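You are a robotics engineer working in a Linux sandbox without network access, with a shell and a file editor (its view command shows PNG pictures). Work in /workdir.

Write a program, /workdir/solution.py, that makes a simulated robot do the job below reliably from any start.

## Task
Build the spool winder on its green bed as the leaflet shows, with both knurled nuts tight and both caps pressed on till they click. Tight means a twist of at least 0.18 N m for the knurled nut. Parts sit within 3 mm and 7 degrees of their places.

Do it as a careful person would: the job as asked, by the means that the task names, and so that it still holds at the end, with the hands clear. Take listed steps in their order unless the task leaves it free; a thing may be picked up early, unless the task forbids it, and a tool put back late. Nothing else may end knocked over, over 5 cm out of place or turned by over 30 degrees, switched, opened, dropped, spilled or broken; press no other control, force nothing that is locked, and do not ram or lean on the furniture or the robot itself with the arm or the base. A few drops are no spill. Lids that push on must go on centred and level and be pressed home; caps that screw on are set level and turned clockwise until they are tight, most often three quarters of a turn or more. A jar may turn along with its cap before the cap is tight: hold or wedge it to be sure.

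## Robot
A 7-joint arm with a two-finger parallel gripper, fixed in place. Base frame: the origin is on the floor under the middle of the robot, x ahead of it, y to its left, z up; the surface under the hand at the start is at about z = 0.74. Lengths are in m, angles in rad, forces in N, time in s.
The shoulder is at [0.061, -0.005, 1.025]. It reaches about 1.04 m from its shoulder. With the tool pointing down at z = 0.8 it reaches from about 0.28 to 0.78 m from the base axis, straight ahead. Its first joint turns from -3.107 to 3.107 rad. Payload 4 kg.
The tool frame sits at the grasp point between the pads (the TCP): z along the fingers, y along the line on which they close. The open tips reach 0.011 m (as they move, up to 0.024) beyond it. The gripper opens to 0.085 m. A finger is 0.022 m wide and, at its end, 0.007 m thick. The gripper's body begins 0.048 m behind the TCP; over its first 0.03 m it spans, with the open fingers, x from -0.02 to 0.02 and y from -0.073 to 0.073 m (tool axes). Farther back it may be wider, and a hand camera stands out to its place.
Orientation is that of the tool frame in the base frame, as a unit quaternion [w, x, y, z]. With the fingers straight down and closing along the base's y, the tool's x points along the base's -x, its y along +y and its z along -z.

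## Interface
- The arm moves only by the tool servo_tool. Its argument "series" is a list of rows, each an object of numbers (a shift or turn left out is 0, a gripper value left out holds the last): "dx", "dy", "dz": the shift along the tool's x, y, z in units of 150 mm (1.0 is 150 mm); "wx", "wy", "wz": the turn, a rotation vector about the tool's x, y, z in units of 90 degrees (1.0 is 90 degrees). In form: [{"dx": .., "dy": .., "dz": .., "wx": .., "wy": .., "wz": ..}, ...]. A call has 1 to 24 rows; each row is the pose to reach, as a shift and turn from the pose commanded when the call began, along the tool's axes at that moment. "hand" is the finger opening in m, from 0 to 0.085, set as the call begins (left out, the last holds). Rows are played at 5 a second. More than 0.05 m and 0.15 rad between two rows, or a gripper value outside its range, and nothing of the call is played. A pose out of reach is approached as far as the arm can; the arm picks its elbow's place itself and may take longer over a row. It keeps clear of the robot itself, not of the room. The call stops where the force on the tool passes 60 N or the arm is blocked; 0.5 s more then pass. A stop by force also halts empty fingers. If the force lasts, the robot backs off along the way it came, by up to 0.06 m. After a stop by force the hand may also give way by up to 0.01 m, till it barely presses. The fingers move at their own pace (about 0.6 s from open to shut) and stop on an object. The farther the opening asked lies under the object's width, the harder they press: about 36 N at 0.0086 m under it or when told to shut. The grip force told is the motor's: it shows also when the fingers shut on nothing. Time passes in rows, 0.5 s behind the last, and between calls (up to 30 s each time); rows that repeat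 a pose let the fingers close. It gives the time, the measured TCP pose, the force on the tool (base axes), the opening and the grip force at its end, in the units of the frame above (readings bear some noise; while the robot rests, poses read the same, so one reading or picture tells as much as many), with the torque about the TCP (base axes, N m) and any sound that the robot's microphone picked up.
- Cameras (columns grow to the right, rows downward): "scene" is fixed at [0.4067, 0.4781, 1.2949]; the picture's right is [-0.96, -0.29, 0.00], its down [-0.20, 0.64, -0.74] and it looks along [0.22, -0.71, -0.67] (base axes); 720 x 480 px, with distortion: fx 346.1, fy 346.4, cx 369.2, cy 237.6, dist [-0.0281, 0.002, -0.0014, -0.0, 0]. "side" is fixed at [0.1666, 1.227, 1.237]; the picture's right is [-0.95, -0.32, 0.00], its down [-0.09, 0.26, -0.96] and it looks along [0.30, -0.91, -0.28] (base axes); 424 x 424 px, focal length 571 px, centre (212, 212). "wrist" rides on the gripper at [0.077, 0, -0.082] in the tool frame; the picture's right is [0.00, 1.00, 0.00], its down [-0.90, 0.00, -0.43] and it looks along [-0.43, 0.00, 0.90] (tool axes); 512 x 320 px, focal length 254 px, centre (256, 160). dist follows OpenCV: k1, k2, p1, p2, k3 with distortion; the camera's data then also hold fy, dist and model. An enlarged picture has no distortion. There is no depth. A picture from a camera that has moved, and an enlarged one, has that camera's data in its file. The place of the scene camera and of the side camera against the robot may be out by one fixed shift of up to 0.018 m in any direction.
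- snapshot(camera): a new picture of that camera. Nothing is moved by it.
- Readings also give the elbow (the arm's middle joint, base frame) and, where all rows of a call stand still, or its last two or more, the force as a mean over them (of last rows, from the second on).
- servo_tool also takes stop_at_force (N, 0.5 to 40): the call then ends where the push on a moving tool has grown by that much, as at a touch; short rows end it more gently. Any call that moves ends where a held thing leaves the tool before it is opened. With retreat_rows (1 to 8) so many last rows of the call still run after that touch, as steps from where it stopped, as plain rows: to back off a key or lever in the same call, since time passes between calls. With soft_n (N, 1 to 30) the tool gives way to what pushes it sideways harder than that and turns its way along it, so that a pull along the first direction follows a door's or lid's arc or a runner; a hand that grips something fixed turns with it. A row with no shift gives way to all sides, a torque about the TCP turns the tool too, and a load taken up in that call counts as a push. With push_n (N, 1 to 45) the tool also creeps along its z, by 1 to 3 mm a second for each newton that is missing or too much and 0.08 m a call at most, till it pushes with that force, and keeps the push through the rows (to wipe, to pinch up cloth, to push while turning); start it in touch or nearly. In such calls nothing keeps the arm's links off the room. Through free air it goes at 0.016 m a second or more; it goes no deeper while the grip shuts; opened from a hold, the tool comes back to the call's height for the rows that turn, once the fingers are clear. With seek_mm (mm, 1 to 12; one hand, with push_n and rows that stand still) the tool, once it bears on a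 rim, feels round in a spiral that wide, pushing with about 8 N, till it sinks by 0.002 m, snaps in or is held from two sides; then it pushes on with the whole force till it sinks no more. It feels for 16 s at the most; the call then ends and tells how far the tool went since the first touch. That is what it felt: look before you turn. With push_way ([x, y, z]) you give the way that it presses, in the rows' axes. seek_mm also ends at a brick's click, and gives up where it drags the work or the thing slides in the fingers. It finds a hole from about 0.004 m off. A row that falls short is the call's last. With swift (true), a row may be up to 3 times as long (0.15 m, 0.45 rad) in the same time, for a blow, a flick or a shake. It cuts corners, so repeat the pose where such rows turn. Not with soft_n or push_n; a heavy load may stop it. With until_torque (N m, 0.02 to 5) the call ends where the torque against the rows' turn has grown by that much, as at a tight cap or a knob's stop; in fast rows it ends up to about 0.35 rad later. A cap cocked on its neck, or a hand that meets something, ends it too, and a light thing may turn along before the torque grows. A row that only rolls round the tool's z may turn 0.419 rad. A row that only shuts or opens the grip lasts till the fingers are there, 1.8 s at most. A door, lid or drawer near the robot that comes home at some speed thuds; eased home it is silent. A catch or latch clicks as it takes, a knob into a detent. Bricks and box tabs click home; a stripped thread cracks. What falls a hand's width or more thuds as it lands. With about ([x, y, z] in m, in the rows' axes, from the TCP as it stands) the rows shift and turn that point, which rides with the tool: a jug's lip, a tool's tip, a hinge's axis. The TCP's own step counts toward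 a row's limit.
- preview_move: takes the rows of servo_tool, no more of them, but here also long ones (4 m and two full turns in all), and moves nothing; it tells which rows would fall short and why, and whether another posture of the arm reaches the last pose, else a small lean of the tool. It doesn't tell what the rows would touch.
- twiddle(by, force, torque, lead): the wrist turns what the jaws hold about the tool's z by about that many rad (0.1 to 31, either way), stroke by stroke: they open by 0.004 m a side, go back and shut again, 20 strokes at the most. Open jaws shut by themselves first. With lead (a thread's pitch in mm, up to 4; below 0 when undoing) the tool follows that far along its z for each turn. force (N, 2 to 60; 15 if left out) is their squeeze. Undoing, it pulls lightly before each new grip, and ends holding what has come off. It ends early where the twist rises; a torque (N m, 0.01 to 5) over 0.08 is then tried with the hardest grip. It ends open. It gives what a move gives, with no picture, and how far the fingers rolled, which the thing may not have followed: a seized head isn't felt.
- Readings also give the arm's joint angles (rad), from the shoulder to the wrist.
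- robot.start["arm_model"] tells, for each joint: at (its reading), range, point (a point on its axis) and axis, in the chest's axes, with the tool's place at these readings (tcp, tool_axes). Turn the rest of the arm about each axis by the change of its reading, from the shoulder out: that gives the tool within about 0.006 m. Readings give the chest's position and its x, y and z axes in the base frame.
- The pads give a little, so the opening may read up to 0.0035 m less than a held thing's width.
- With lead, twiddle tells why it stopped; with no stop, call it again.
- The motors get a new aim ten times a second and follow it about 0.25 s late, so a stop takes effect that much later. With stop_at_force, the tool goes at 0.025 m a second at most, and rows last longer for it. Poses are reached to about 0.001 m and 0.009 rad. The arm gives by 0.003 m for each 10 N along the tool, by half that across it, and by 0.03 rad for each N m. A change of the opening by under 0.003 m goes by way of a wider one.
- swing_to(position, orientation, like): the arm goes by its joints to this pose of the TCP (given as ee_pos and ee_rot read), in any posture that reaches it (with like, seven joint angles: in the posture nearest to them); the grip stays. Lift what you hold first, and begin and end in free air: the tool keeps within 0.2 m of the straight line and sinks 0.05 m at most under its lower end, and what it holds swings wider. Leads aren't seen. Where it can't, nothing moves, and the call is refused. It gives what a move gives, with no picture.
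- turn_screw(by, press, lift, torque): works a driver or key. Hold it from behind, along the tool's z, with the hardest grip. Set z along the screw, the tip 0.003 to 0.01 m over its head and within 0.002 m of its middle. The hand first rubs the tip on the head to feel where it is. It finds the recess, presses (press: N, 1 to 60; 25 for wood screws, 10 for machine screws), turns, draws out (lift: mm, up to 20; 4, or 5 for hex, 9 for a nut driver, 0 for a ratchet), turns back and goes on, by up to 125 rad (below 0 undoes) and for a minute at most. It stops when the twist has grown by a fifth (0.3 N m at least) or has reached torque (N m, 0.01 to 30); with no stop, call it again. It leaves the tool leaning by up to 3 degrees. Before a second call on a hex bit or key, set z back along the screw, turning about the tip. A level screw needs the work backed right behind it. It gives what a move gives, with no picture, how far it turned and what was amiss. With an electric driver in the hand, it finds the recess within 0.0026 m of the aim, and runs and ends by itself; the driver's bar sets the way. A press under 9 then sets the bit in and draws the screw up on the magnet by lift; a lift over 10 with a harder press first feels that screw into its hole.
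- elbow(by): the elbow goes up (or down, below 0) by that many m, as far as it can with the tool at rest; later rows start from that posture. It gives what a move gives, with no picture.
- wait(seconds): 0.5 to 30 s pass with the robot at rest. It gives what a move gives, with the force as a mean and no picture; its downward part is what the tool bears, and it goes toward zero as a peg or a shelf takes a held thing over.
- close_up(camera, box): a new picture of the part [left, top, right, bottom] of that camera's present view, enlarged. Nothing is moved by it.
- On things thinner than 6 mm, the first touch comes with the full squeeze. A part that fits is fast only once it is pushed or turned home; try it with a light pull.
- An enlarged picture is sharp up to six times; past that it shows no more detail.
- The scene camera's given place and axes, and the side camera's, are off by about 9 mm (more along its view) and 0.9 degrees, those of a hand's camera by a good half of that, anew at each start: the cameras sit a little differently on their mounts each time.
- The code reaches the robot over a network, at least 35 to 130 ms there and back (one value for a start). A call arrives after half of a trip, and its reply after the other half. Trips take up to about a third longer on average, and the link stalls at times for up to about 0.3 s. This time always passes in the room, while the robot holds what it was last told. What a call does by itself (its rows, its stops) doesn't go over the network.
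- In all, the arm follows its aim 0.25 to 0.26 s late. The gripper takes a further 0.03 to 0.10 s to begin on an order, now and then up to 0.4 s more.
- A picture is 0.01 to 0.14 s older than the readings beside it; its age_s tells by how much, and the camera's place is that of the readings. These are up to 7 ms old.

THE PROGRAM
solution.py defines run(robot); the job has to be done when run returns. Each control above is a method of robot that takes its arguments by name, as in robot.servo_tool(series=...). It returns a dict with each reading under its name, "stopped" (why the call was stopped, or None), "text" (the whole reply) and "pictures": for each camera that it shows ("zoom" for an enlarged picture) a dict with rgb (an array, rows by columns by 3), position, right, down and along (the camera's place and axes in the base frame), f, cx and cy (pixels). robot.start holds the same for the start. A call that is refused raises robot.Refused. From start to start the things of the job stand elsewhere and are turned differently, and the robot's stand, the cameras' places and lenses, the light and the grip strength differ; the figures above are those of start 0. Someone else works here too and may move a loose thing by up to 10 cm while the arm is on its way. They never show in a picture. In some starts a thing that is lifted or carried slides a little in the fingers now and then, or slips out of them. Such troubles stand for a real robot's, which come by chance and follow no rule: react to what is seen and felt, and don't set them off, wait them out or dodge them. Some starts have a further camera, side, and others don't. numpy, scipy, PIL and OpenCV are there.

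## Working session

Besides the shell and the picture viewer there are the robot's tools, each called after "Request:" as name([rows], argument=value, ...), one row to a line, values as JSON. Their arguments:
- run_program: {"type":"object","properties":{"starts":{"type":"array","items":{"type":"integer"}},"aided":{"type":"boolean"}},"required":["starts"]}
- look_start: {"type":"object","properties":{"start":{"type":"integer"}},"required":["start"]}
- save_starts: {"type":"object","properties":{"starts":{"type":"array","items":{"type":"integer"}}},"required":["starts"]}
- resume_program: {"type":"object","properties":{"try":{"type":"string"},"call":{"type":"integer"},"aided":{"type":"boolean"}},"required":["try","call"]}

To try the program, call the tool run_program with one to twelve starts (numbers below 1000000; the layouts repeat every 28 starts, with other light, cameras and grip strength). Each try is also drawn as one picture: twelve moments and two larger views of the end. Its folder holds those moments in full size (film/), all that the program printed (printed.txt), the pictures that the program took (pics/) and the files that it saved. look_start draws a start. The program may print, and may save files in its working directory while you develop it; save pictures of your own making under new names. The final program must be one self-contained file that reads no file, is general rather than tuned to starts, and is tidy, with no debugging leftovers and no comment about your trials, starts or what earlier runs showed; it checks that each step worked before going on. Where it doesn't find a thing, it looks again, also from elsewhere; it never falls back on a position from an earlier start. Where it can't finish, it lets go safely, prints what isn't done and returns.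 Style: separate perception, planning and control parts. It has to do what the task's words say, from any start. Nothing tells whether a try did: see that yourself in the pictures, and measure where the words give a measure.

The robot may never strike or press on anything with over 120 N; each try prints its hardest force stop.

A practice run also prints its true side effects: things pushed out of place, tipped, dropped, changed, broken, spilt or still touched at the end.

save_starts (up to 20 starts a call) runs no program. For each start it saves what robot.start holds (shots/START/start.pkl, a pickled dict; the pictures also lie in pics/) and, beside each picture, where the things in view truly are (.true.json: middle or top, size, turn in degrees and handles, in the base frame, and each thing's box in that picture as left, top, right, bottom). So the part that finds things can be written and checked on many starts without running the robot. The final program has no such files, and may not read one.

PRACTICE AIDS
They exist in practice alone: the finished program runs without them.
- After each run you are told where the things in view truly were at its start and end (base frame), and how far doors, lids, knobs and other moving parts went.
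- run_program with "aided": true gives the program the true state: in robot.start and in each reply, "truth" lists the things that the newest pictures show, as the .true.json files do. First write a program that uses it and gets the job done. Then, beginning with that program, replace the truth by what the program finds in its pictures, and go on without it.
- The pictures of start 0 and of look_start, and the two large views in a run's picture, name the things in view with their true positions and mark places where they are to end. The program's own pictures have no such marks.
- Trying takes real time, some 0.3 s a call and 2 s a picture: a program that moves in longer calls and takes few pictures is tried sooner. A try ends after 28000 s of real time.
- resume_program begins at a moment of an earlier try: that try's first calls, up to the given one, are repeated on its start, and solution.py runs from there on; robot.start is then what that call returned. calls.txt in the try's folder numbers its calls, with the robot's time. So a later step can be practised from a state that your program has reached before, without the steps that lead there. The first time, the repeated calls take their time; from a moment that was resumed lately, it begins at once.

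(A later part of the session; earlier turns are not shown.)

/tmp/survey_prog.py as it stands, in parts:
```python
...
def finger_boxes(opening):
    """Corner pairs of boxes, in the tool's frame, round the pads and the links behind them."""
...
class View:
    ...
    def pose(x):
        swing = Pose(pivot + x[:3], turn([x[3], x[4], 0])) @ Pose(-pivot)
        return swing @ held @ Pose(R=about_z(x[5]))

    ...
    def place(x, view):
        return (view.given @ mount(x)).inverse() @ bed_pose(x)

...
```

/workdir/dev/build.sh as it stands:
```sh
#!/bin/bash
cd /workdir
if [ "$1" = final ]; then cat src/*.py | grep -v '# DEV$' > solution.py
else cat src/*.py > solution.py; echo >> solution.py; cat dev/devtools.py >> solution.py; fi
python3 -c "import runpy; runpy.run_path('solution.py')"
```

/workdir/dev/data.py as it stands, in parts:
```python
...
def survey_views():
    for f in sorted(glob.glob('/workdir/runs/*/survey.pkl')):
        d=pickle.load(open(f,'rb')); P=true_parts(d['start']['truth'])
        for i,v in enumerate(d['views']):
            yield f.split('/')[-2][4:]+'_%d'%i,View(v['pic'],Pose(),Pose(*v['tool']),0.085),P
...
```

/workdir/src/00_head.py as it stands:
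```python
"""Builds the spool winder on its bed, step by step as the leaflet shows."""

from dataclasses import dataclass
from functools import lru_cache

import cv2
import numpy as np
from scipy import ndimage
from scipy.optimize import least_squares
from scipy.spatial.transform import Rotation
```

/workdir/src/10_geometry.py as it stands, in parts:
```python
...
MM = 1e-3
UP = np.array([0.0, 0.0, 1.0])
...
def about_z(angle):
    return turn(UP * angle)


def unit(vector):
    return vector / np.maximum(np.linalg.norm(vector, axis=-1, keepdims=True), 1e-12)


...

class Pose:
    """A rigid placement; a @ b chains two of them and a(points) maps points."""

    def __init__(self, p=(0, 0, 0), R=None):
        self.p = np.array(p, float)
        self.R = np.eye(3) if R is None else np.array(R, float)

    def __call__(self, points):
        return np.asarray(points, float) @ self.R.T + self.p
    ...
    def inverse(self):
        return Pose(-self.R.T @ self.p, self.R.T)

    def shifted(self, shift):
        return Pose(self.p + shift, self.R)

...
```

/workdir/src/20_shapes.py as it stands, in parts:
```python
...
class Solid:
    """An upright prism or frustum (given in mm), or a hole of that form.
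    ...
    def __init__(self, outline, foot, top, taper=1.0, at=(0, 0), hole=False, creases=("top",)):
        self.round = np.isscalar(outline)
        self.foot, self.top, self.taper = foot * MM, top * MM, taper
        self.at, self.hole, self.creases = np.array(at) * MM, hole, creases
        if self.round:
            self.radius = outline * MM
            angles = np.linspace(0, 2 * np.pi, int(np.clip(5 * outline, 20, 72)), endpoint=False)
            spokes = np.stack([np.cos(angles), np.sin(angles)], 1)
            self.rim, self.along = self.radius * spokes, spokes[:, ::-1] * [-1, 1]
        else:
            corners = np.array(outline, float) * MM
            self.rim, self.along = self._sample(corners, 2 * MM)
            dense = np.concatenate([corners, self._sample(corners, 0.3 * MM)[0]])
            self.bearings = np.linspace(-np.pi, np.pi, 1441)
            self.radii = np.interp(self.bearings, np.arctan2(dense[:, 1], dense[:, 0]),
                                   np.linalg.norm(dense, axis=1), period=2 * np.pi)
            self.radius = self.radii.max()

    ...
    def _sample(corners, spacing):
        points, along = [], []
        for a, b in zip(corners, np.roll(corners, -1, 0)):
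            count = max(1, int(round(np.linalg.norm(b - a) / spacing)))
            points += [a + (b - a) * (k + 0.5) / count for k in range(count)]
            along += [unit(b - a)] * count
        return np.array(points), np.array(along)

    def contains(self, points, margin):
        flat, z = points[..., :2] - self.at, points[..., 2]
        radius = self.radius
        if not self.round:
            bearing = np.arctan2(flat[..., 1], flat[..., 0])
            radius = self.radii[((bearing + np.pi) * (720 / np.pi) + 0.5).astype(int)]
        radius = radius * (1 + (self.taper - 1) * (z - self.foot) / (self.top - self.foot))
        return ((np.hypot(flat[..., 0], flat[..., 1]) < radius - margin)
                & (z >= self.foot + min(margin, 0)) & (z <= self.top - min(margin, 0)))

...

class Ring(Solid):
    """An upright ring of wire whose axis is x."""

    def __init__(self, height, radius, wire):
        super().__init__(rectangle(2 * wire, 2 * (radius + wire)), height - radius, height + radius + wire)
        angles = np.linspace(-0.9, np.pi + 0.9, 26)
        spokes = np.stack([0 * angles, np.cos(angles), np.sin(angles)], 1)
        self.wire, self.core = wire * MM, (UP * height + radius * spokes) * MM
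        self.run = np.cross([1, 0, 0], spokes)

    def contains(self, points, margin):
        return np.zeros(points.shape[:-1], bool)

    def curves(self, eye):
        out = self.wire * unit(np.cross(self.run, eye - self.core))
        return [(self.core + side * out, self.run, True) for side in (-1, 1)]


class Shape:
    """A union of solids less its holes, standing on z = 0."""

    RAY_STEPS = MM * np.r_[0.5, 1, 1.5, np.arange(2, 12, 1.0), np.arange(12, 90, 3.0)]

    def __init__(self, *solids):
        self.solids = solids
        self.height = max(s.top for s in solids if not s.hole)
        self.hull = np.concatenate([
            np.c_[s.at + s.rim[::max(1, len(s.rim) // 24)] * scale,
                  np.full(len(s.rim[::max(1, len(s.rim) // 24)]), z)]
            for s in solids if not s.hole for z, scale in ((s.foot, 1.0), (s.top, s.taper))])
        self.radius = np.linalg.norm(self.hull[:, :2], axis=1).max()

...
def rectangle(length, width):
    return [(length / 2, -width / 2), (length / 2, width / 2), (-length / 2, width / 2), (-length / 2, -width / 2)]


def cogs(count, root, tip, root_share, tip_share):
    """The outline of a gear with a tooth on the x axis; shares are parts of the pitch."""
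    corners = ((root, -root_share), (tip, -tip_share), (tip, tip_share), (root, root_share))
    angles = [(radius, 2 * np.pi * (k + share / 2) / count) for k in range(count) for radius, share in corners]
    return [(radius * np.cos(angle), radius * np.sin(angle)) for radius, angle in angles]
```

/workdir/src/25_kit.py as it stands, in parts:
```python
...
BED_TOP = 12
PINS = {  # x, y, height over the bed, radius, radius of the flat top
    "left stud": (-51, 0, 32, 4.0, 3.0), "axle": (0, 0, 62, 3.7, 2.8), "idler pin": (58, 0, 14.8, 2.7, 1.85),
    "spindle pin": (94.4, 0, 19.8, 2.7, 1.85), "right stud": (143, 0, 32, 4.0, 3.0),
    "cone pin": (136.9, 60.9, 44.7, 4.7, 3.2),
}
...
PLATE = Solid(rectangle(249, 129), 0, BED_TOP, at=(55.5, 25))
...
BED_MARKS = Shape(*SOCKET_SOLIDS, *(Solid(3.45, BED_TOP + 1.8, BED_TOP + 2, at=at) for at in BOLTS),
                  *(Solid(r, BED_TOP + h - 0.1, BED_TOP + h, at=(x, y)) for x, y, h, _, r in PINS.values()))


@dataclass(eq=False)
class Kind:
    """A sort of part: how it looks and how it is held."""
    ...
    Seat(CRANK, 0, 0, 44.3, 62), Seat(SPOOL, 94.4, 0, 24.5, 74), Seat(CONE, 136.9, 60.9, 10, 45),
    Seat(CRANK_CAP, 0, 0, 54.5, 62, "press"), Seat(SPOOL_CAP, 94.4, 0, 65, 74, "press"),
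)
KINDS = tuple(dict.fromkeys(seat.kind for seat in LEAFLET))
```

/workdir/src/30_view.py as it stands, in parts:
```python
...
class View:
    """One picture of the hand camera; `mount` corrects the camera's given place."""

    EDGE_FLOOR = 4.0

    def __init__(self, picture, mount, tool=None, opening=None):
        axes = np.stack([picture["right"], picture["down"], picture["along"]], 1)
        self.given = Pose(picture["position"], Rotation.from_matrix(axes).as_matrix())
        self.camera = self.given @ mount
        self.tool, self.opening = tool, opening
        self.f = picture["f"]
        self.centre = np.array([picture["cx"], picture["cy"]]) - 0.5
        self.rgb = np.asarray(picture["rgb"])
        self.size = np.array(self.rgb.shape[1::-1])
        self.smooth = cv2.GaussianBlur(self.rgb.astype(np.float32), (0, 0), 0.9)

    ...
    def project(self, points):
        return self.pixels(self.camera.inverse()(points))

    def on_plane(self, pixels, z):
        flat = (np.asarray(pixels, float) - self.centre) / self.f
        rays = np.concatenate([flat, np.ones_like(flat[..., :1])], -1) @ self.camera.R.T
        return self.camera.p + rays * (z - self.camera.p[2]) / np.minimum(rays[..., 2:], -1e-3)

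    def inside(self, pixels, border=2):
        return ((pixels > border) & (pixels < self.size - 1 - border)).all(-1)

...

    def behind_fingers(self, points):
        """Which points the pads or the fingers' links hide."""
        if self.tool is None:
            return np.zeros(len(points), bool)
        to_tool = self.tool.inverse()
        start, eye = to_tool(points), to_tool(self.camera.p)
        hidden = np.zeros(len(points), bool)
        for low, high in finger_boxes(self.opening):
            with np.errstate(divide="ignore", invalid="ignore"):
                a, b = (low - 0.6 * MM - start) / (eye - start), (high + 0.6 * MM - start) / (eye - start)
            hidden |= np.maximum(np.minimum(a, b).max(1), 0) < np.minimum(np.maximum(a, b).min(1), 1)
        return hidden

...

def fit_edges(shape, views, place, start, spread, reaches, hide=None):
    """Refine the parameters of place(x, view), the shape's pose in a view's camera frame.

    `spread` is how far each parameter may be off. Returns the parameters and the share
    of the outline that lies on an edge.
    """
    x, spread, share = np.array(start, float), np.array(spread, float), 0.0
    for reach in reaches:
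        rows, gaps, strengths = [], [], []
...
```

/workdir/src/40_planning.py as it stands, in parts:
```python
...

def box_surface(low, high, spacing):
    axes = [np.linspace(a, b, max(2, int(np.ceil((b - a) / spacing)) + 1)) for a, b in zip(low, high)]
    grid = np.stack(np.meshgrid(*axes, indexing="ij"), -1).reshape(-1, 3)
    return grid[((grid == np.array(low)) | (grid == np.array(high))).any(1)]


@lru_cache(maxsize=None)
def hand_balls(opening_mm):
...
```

```bash
cd /workdir; python3 - <<'E'
p='src/00_head.py'; s=open(p).read()
s=s.replace("from functools import lru_cache","from functools import cached_property, lru_cache")
open(p,'w').write(s)

p='src/20_shapes.py'; s=open(p).read()
old=s[s.index('class Ring'):s.index('class Shape')]
s=s.replace(old,'''class Ring(Solid):
    """An upright ring of wire whose axis is x."""

    def __init__(self, height, radius, wire):
        super().__init__(rectangle(2 * wire, 2 * (radius + wire)), height - radius, height + radius + wire)
        angles = np.linspace(-0.9, np.pi + 0.9, 40)
        spokes = np.stack([0 * angles, np.cos(angles), np.sin(angles)], 1)
        self.middle, self.loop, self.wire = height * MM, radius * MM, wire * MM
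        self.core, self.run = UP * self.middle + self.loop * spokes, np.cross([1, 0, 0], spokes)

    def contains(self, points, margin):
        outward = np.hypot(points[..., 1], points[..., 2] - self.middle) - self.loop
        return np.hypot(outward, points[..., 0]) < self.wire - margin

    def curves(self, eye):
        out = self.wire * unit(np.cross(self.run, eye - self.core))
        return [(self.core + side * out, self.run, False) for side in (-1, 1)]


''')
s=s.replace('''    def contains(self, points, margin):
        flat, z = points[..., :2] - self.at, points[..., 2]''','''    @cached_property
    def corners(self):
        """Points on both rims that span the solid."""
        rim = self.rim[::max(1, len(self.rim) // 24)] if self.round else self.outline
        return np.concatenate([np.c_[self.at + rim * scale, np.full(len(rim), z)]
                               for z, scale in ((self.foot, 1.0), (self.top, self.taper))])

    def contains(self, points, margin):
        flat, z = points[..., :2] - self.at, points[..., 2]''')
s=s.replace('''            self.rim, self.along = self._sample(corners, 2 * MM)
''','''            self.outline = cv2.convexHull(corners.astype(np.float32))[:, 0].astype(float)
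            self.rim, self.along = self._sample(corners, 2 * MM)
''')
old=s[s.index('        self.hull = np.concatenate(['):s.index('        self.radius = np.linalg.norm(self.hull')]
s=s.replace(old,'''        self.hull = np.concatenate([s.corners for s in solids if not s.hole])
''')
open(p,'w').write(s)

p='src/25_kit.py'; s=open(p).read()
old=s[s.index('@dataclass(eq=False)\nclass Kind'):s.index('@dataclass(eq=False)\nclass Seat')]
s=s.replace(old,'''BED_MIDDLE = np.array([*PLATE.at, 0.0])

PAINTS = {  # mean and spread of log red/green, log blue/green and log brightness, against the table's
    "table": ((0, 0, -0.1), (0.02, 0.02, 0.35)), "green": ((-0.06, -0.14, -0.2), (0.04, 0.035, 0.3)),
    "white": ((0.1, -0.07, 0.2), (0.03, 0.03, 0.25)), "cream": ((0.12, -0.2, 0.1), (0.04, 0.045, 0.3)),
    "black": ((0.08, -0.05, -1.3), (0.07, 0.06, 0.45)), "brown": ((0.4, -0.29, -0.75), (0.07, 0.06, 0.25)),
    "tan": ((0.32, -0.39, -0.25), (0.04, 0.06, 0.3)), "gold": ((0.25, -0.78, -0.25), (0.08, 0.2, 0.4)),
    "red": ((0.82, -0.12, -0.6), (0.2, 0.06, 0.3)), "blue": ((-0.18, 0.26, -0.35), (0.08, 0.08, 0.3)),
    "purple": ((0.35, 0.35, -0.65), (0.08, 0.12, 0.3)),
}


@dataclass(eq=False)
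class Grip:
    """A way to hold a part."""

    width: float                 # between the pads
    floor: float                 # height of the finger tips over the part's foot
    closing: tuple = ()          # directions (degrees, the part's frame) in which the pads may close; else any
    x: float = 0.0               # where along the part


@dataclass(eq=False)
class Kind:
    """A sort of part: how it looks and how it is held."""

    name: str
    shape: Shape
    paints: tuple
    grips: tuple
    symmetry: int = 0            # times that it looks the same in a turn; 0 if it is round
    teeth: int = 0
    detail: Shape = None         # the small feature that tells its yaw
    bare: int = 0                # how many of its last solids are unpainted steel
    rest: float = 0.0            # height of its foot over the table where it is laid out
    most_tilt: float = 25.0      # degrees that the tool may lean when it is fitted

    @property
    def painted(self):
        return [s for s in self.shape.solids[:len(self.shape.solids) - self.bare] if not s.hole]


def bore(radius, height, x=0.0):
    return Solid(radius, 0, height, at=(x, 0), hole=True)


def crank_plate():
    side = [(38.7, 4.4), (37.2, 7.7), (33.7, 9.3), (-7.2, 13.65), (-29.4, 13.65), (-32.9, 12.15), (-34.4, 8.65)]
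    return Solid(side + [(x, -y) for x, y in side[::-1]], 0, 10.2, at=(20, 0))


BOTH = ("top", "foot")
DRIVE = Solid(rectangle(14.2, 14.2), 44.3, 54)
EYE = Ring(56.8, 5.9, 1.25)
LARGE_GEAR = Kind(
    "large gear",
    Shape(Solid(cogs(30, 33.2, 38.15, 0.64, 0.24), 0, 9), Solid(10.6, 9, 44.3, creases=BOTH), DRIVE, bore(4.25, 54)),
    ("cream",), (Grip(21.2, 20),), symmetry=2, teeth=30, detail=Shape(DRIVE))
MEDIUM_GEAR = Kind(
    "medium gear",
    Shape(Solid(cogs(18, 18.7, 23.65, 0.68, 0.2), 0, 9), Solid(8.55, 9, 15.1, creases=BOTH), bore(3.4, 15.1)),
    ("blue",), (Grip(47, 2, tuple(range(10, 180, 20))),), symmetry=18, teeth=18)
SPINDLE_GEAR = Kind(
    "spindle gear",
    Shape(Solid(cogs(12, 11.6, 16.4, 0.7, 0.21), 0, 9), Solid(6.7, 9, 24.5, creases=BOTH), Solid(3.4, 24.5, 73.2)),
    ("red",), (Grip(14, 12),), symmetry=12, teeth=12, bare=1)
SPACER = Kind("spacer", Shape(Solid(8.2, 0, 16), bore(4.9, 16)), ("black",), (Grip(16.4, 3),))
CONE_DISC = Kind("cone disc", Shape(Solid(23.7, 0, 9.8), bore(5.95, 9.8)), ("brown",), (Grip(47.4, 2),))
BRIDGE = Kind(
    "gear bridge",
    Shape(Solid(rectangle(221.6, 33.6), 0, 8.2), bore(4.9, 8.2, -97), bore(11.9, 8.2, -46), bore(8.8, 8.2, 48.4),
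          bore(4.9, 8.2, 97)),
    ("white",), (Grip(33.6, -3, (90,)),), symmetry=1, rest=12)
NUT = Kind("knurled nut", Shape(Solid(8.5, 0, 4, creases=()), Solid(12.45, 4, 13.9), bore(5, 13.9)),
           ("gold",), (Grip(25, 4.5),), most_tilt=0)
GUIDE = Kind(
    "thread guide",
    Shape(Solid(4, 0, 12, creases=()), Solid(6.6, 12, 47.4, creases=("foot",)),
          Solid(6.6, 47.4, 51.1, 0.35, creases=()), EYE),
    ("gold",), (Grip(13.2, 24),), symmetry=2, detail=Shape(EYE), bare=1, rest=2)
CRANK = Kind(
    "crank handle",
    Shape(crank_plate(), Solid(rectangle(15.7, 15.7), 0, 10.2, hole=True),
          Solid(6, 10.2, 32, 1.41, at=(48.1, 0), creases=()), Solid(8.48, 32, 39.5, 0.72, at=(48.1, 0), creases=())),
    ("black", "brown"), (Grip(27.3, 2, (90,)), Grip(73.1, 2, (0,), 22.15)), symmetry=1)
SPOOL = Kind(
    "bare spool",
    Shape(Solid(14.9, 0, 3), Solid(8.4, 3, 37, creases=()), Solid(14.9, 37, 40.1, creases=()), bore(4.1, 40.1)),
    ("tan", "brown"), (Grip(29.8, 22),))
CONE = Kind(
    "silk cone",
    Shape(Solid(20.8, 0, 5, creases=()), Solid(20.7, 5, 65.5, 0.7, creases=()),
          Solid(9.6, 65.5, 73, 0.875, creases=("foot",))),
    ("purple", "tan"), (Grip(33, 48),))
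CRANK_CAP = Kind("crank cap", Shape(Solid(10.4, 0, 11.9, creases=()), Solid(10.4, 11.9, 15.2, 0.57, creases=())),
                 ("gold",), (Grip(20.8, 3),), most_tilt=0)
SPOOL_CAP = Kind("spool cap", Shape(Solid(8.4, 0, 11.8, creases=()), Solid(8.4, 11.8, 14.9, 0.59, creases=())),
                 ("red",), (Grip(16.8, 3),), most_tilt=0)


''').replace('''for x, y, h, _, r in PINS.values()))


BED_MIDDLE''','''for x, y, h, _, r in PINS.values()))
BED_MIDDLE''').replace("94.4, 0, 65, 74","94.4, 0, 66.4, 74")
open(p,'w').write(s)

p='src/30_view.py'; s=open(p).read()
s=s.replace('''    """One picture of the hand camera; `mount` corrects the camera's given place."""
''','''    """One picture of the hand camera.

    `mount` corrects the camera's given place and `tint` is the table's colour in this light.
    """
''')
s=s.replace("def __init__(self, picture, mount, tool=None, opening=None):","def __init__(self, picture, mount, tool=None, opening=None, tint=None):")
s=s.replace("self.tool, self.opening = tool, opening","self.tool, self.opening, self.tint = tool, opening, tint")
s=s.replace('''    def behind_fingers(self, points):''','''    def pixel_size(self, point):
        return self.camera.inverse()(point)[2] / self.f

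    @cached_property
    def colour(self):
        logs = np.log(self.smooth + 10)
        return np.stack([logs[..., 0] - logs[..., 1], logs[..., 2] - logs[..., 1], logs.mean(2)], 2)

    @cached_property
    def paint(self):
        """The likeliest paint of each pixel."""
        return np.argmin([np.log1p((((self.colour - self.tint - mean) / spread) ** 2).sum(2) / 8) * 5.5
                          + np.log(spread).sum() for mean, spread in np.float32(list(PAINTS.values()))], 0)

    def shows(self, paints):
        return np.isin(self.paint, [list(PAINTS).index(name) for name in paints]) & self.clear

    def cover(self, bodies, grow=0):
        """The pixels behind those convex bodies, each given by its corners, and within `grow` of them."""
        mask = np.zeros(self.size[::-1], np.uint8)
        for corners in bodies:
            pixels = np.clip(self.project(corners), -1e4, 1e4).astype(np.float32)
            cv2.fillConvexPoly(mask, np.round(cv2.convexHull(pixels) * 16).astype(np.int32), 1, cv2.LINE_8, 4)
        return widened(mask, grow)

    @cached_property
    def clear(self):
        """The pixels that the fingers leave free."""
        return ~self.cover([self.tool(box_surface(*box, 1.0)) for box in finger_boxes(self.opening)], self.f / 90)

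    def behind_fingers(self, points):''')
s=s.replace('''def fit_edges(shape''','''def widened(mask, pixels):
    return cv2.distanceTransform((mask == 0).astype(np.uint8), cv2.DIST_L2, 3) <= pixels


def fit_edges(shape''')
open(p,'w').write(s)

p='src/40_planning.py'; s=open(p).read()
old=s[s.index('def box_surface'):s.index('@lru_cache')]
s=s.replace(old,''); open(p,'w').write(s)
p='src/10_geometry.py'; s=open(p).read()
s=s.replace('class Pose:',old+'class Pose:'); open(p,'w').write(s)
E
cat > src/34_finding.py <<'E'
# ---------------------------------------------------------------------------
# Perception: finding things by their paint
# ---------------------------------------------------------------------------

@dataclass(eq=False)
class Part:
    kind: Kind
    pose: Pose
    score: float = 0.0

    @property
    def bodies(self):
        return [self.pose(solid.corners) for solid in self.kind.shape.solids if not solid.hole]

    @property
    def middle(self):
        hull = self.kind.shape.hull
        return self.pose((hull.min(0) + hull.max(0)) / 2)


def commonest_colour(view):
    colours = view.colour[view.clear]
    counts, *edges = np.histogram2d(colours[:, 0], colours[:, 1], 60, [(-0.3, 0.3)] * 2)
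    peak = np.unravel_index(ndimage.gaussian_filter(counts, 1).argmax(), counts.shape)
    hue = [edge[k] + 0.005 for edge, k in zip(edges, peak)]
    return np.median(colours[np.linalg.norm(colours[:, :2] - hue, axis=1) < 0.025], 0)


def blobs(mask, least):
    """The pixels (column, row) of each connected patch that has at least so many."""
    count, labels, stats, _ = cv2.connectedComponentsWithStats(mask.astype(np.uint8))
    return [np.argwhere(labels == k)[:, ::-1] for k in range(1, count) if stats[k, cv2.CC_STAT_AREA] >= least]


def find_green(view, table):
    """The middle of the largest green patch, and the bed's two possible poses if all of it shows."""
    patches = blobs(ndimage.binary_opening(view.shows(["green"]), iterations=2), 1000)
    if not patches:
        return None, []
    points = view.on_plane(max(patches, key=len), table + BED_TOP * MM)[:, :2]
    (x, y), sides, degrees = cv2.minAreaRect(points.astype(np.float32))
    middle, yaw = np.array([x, y, table]), np.radians(degrees + 90 * (sides[1] > sides[0]))
    if np.abs(np.sort(sides)[::-1] - np.ptp(PLATE.outline, axis=0)).max() > 0.015:
        return middle, []
    return middle, [Pose(middle, about_z(angle)) @ Pose(-BED_MIDDLE) for angle in (yaw, yaw + np.pi)]


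def match_paint(view, kind, pose, reach, visible):
    """Shift a part by up to `reach` to where it best covers its paint; the score is their overlap."""
    middle = Part(kind, pose).middle
    scale = view.pixel_size(middle)
    body = view.cover([pose(solid.corners) for solid in kind.painted])
    whole = view.project(pose(np.concatenate([solid.corners for solid in kind.painted])))
    if not view.inside(whole, -0.004 / scale).all() or body.sum() < 20:
        return Part(kind, pose)
    band, span = int(0.005 / scale) + 1, int(reach / scale) + 1
    left, top, width, height = cv2.boundingRect(body.astype(np.uint8))

    def window(mask, border):
        padded = np.pad(mask, border)
        return padded[top:top + height + 2 * border, left:left + width + 2 * border].astype(np.float32)

    def overlap(mask, stencil):
        return cv2.matchTemplate(window(mask, band + span), stencil, cv2.TM_CCORR)

    body = window(body, band)
    rim = (widened(body, band) & ~widened(body, 1)).astype(np.float32)
    painted = view.shows(kind.paints) & visible
    score = overlap(painted, body) / (np.maximum(overlap(visible, body), 0.85 * body.sum()) + overlap(painted, rim))
    ground = overlap(view.shows(["table", "green"]), rim) / (overlap(visible, rim) + 1)
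    score *= np.clip(ground / 0.4, 0, 1)
    row, column = np.unravel_index(score.argmax(), score.shape)
    seen = view.on_plane(view.project(middle) + [column - span, row - span], middle[2])
    return Part(kind, pose.shifted(seen - middle), float(score.max()))


def sight_parts(view, table, visible):
    """The upright parts that the visible pixels show."""
    sightings = []
    for kind in KINDS:
        foot, shape = table + kind.rest * MM, kind.shape
        level_of_paint = foot + kind.painted[0].top / 2 if kind.symmetry == 1 else foot + kind.painted[-1].top / 2
        for patch in blobs(view.shows(kind.paints[:1]) & visible, 20):
            points = view.on_plane(patch, level_of_paint)
            centre, spread = points.mean(0), np.ptp(points[:, :2], axis=0).max()
            if not 0.7 * shape.radius < spread < 2.5 * shape.radius + shape.height:
                continue
            yaws = [0.0]
            if kind.symmetry == 1:
                axis = np.linalg.eigh(np.cov(points[:, :2].T))[1][:, 1]
                yaws = np.arctan2(axis[1], axis[0]) + np.add.outer([0, np.pi], [-0.1, 0, 0.1]).ravel()
            guesses = [Pose([*centre[:2], foot], about_z(yaw)) @ Pose([*-kind.painted[0].at, 0]) for yaw in yaws]
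            sightings.append(max((match_paint(view, kind, guess, spread / 3, visible) for guess in guesses),
                                 key=lambda part: part.score))
    return sightings
E
cat > src/60_job.py <<'E'
E
dev/build.sh; cat > /tmp/t.py <<'E'
exec(open('/workdir/dev/data.py').read())
ims=[]
COL=np.array([(120,120,120),(0,160,0),(255,255,255),(170,230,255),(0,0,0),(20,60,120),(90,160,220),(0,220,255),(0,0,255),(255,80,0),(200,0,160)],np.uint8)
for name,v,P in survey_views():
    if name.endswith('_0'): tint=commonest_colour(v); print(tint)
    v.tint=tint
    t=time.time(); S_=sight_parts(v,0.74,v.clear); dt=time.time()-t
    im=COL[v.paint]; im[~v.clear]=im[~v.clear]//2+np.uint8([0,0,60])
    for s in S_:
        if s.score>0.45:
            e=min([np.linalg.norm(p.p-s.pose.p) for k,p in P if k is s.kind]); c=v.project(s.middle)
            cv2.putText(im,'%s %.0f'%(s.kind.name.split()[0][:2]+s.kind.name.split()[-1][:3],s.score*100),(int(c[0])-25,int(c[1])+(-14 if e<0.015 else 22+10*(KINDS.index(s.kind)%2))),0,0.4,(0,255,0) if e<0.015 else (0,0,255),1,cv2.LINE_AA)
    ims.append(im)
    if name.endswith('_0'): print(name,dt,find_green(v,0.74)[0],len(find_green(v,0.74)[1]))
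ims=[ims[i] for i in (0,2,3,5,7,10,11,12,14,16,17,19)]
cv2.imwrite('/tmp/m.png',np.vstack([np.hstack(ims[i:i+4]) for i in range(0,12,4)]))
E
python3 /tmp/t.py
```

```text
[-0.02  0.01  5.27]
start12_0 0.6352572441101074 [ 0.56 -0.17  0.74] 2
[-0.1   0.05  5.21]
start15_0 0.4031679630279541 [0.65 0.14 0.74] 2
[-0.04 -0.01  5.19]
start19_0 0.46196651458740234 [0.55 0.13 0.74] 2
```

View /tmp/m.png

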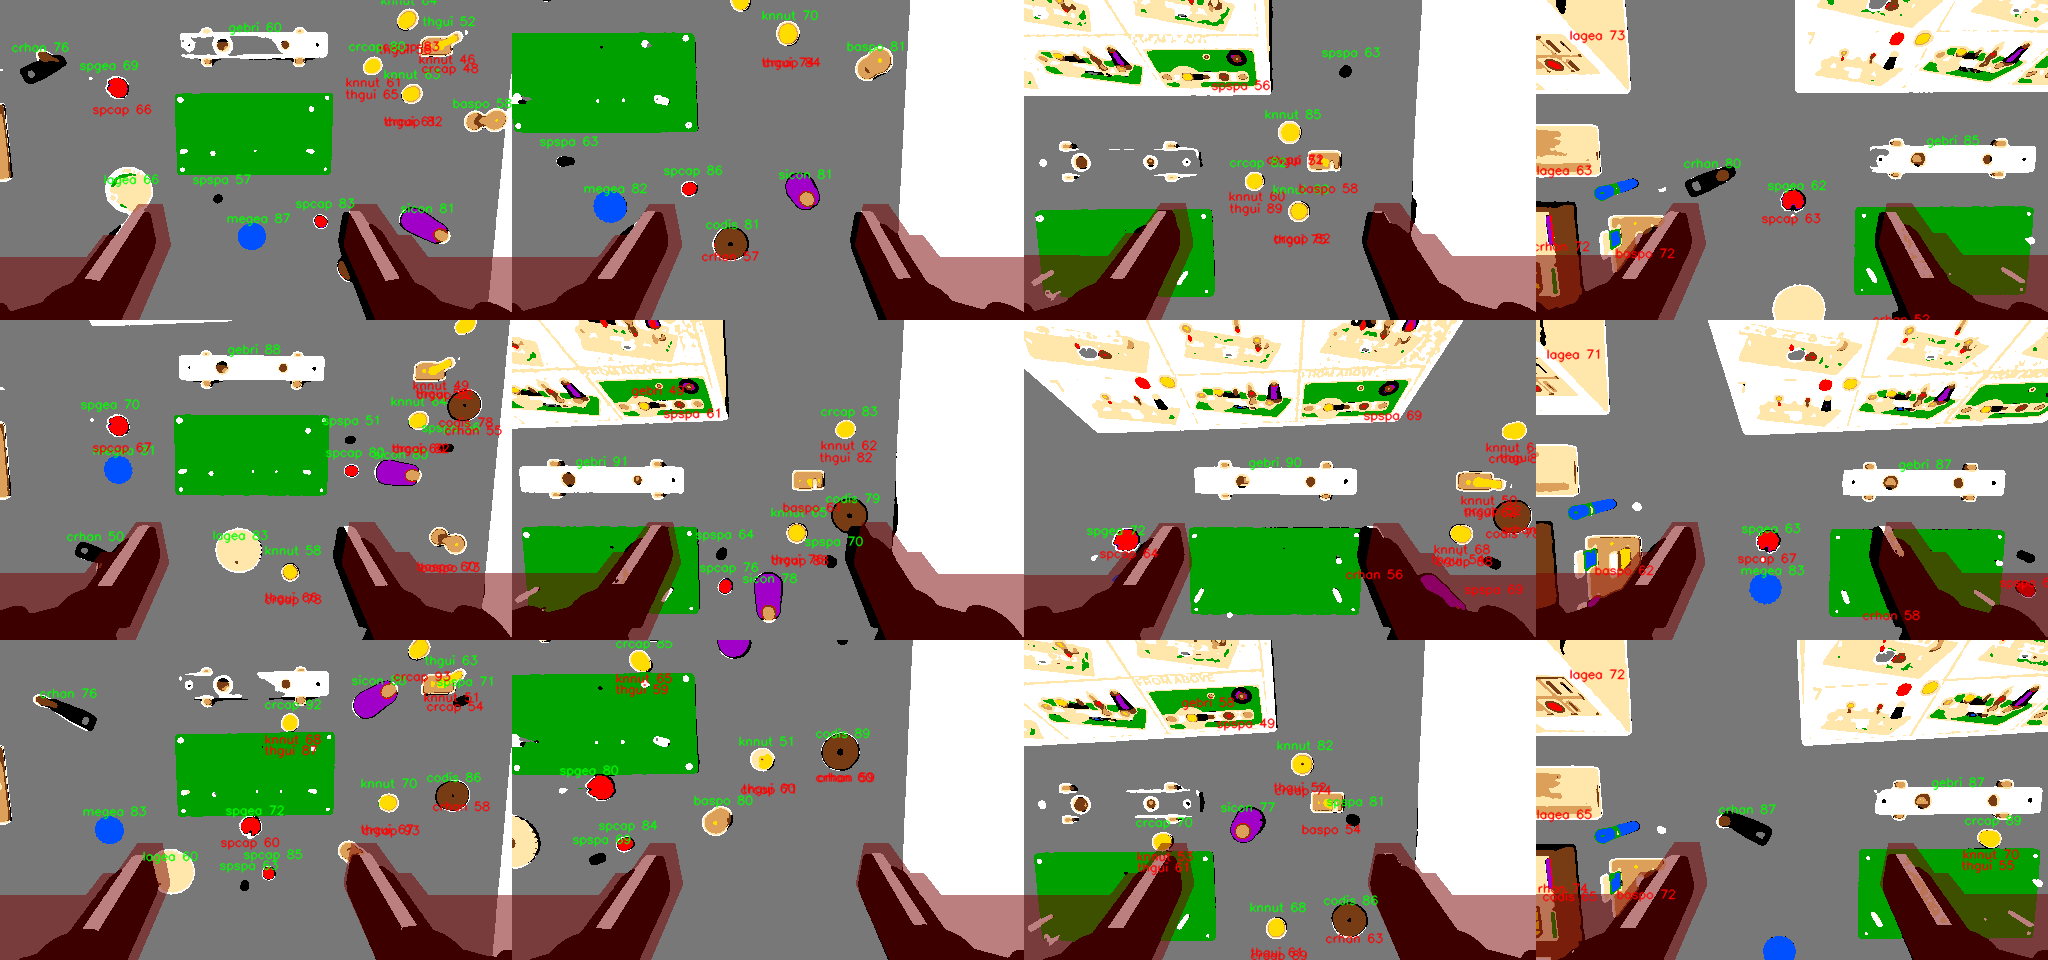

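```bash
cd /workdir; ls; wc -l src/*.py dev/*.py
```

```text
dev
pics
runs
shots
solution.py
src
start0
   11 src/00_head.py
   79 src/10_geometry.py
   16 src/15_hand.py
  142 src/20_shapes.py
  144 src/25_kit.py
  168 src/30_view.py
   88 src/32_fitting.py
   95 src/34_finding.py
  248 src/40_planning.py
  117 src/50_arm.py
    0 src/60_job.py
   30 dev/bedfit0.py
   64 dev/bedfit1.py
   40 dev/data.py
   50 dev/devtools.py
   56 dev/dims.py
   78 dev/lib0.py
   14 dev/mont.py
   24 dev/rect.py
   15 dev/t1.py
   14 dev/tab.py
   20 dev/tab2.py
 1513 total
```

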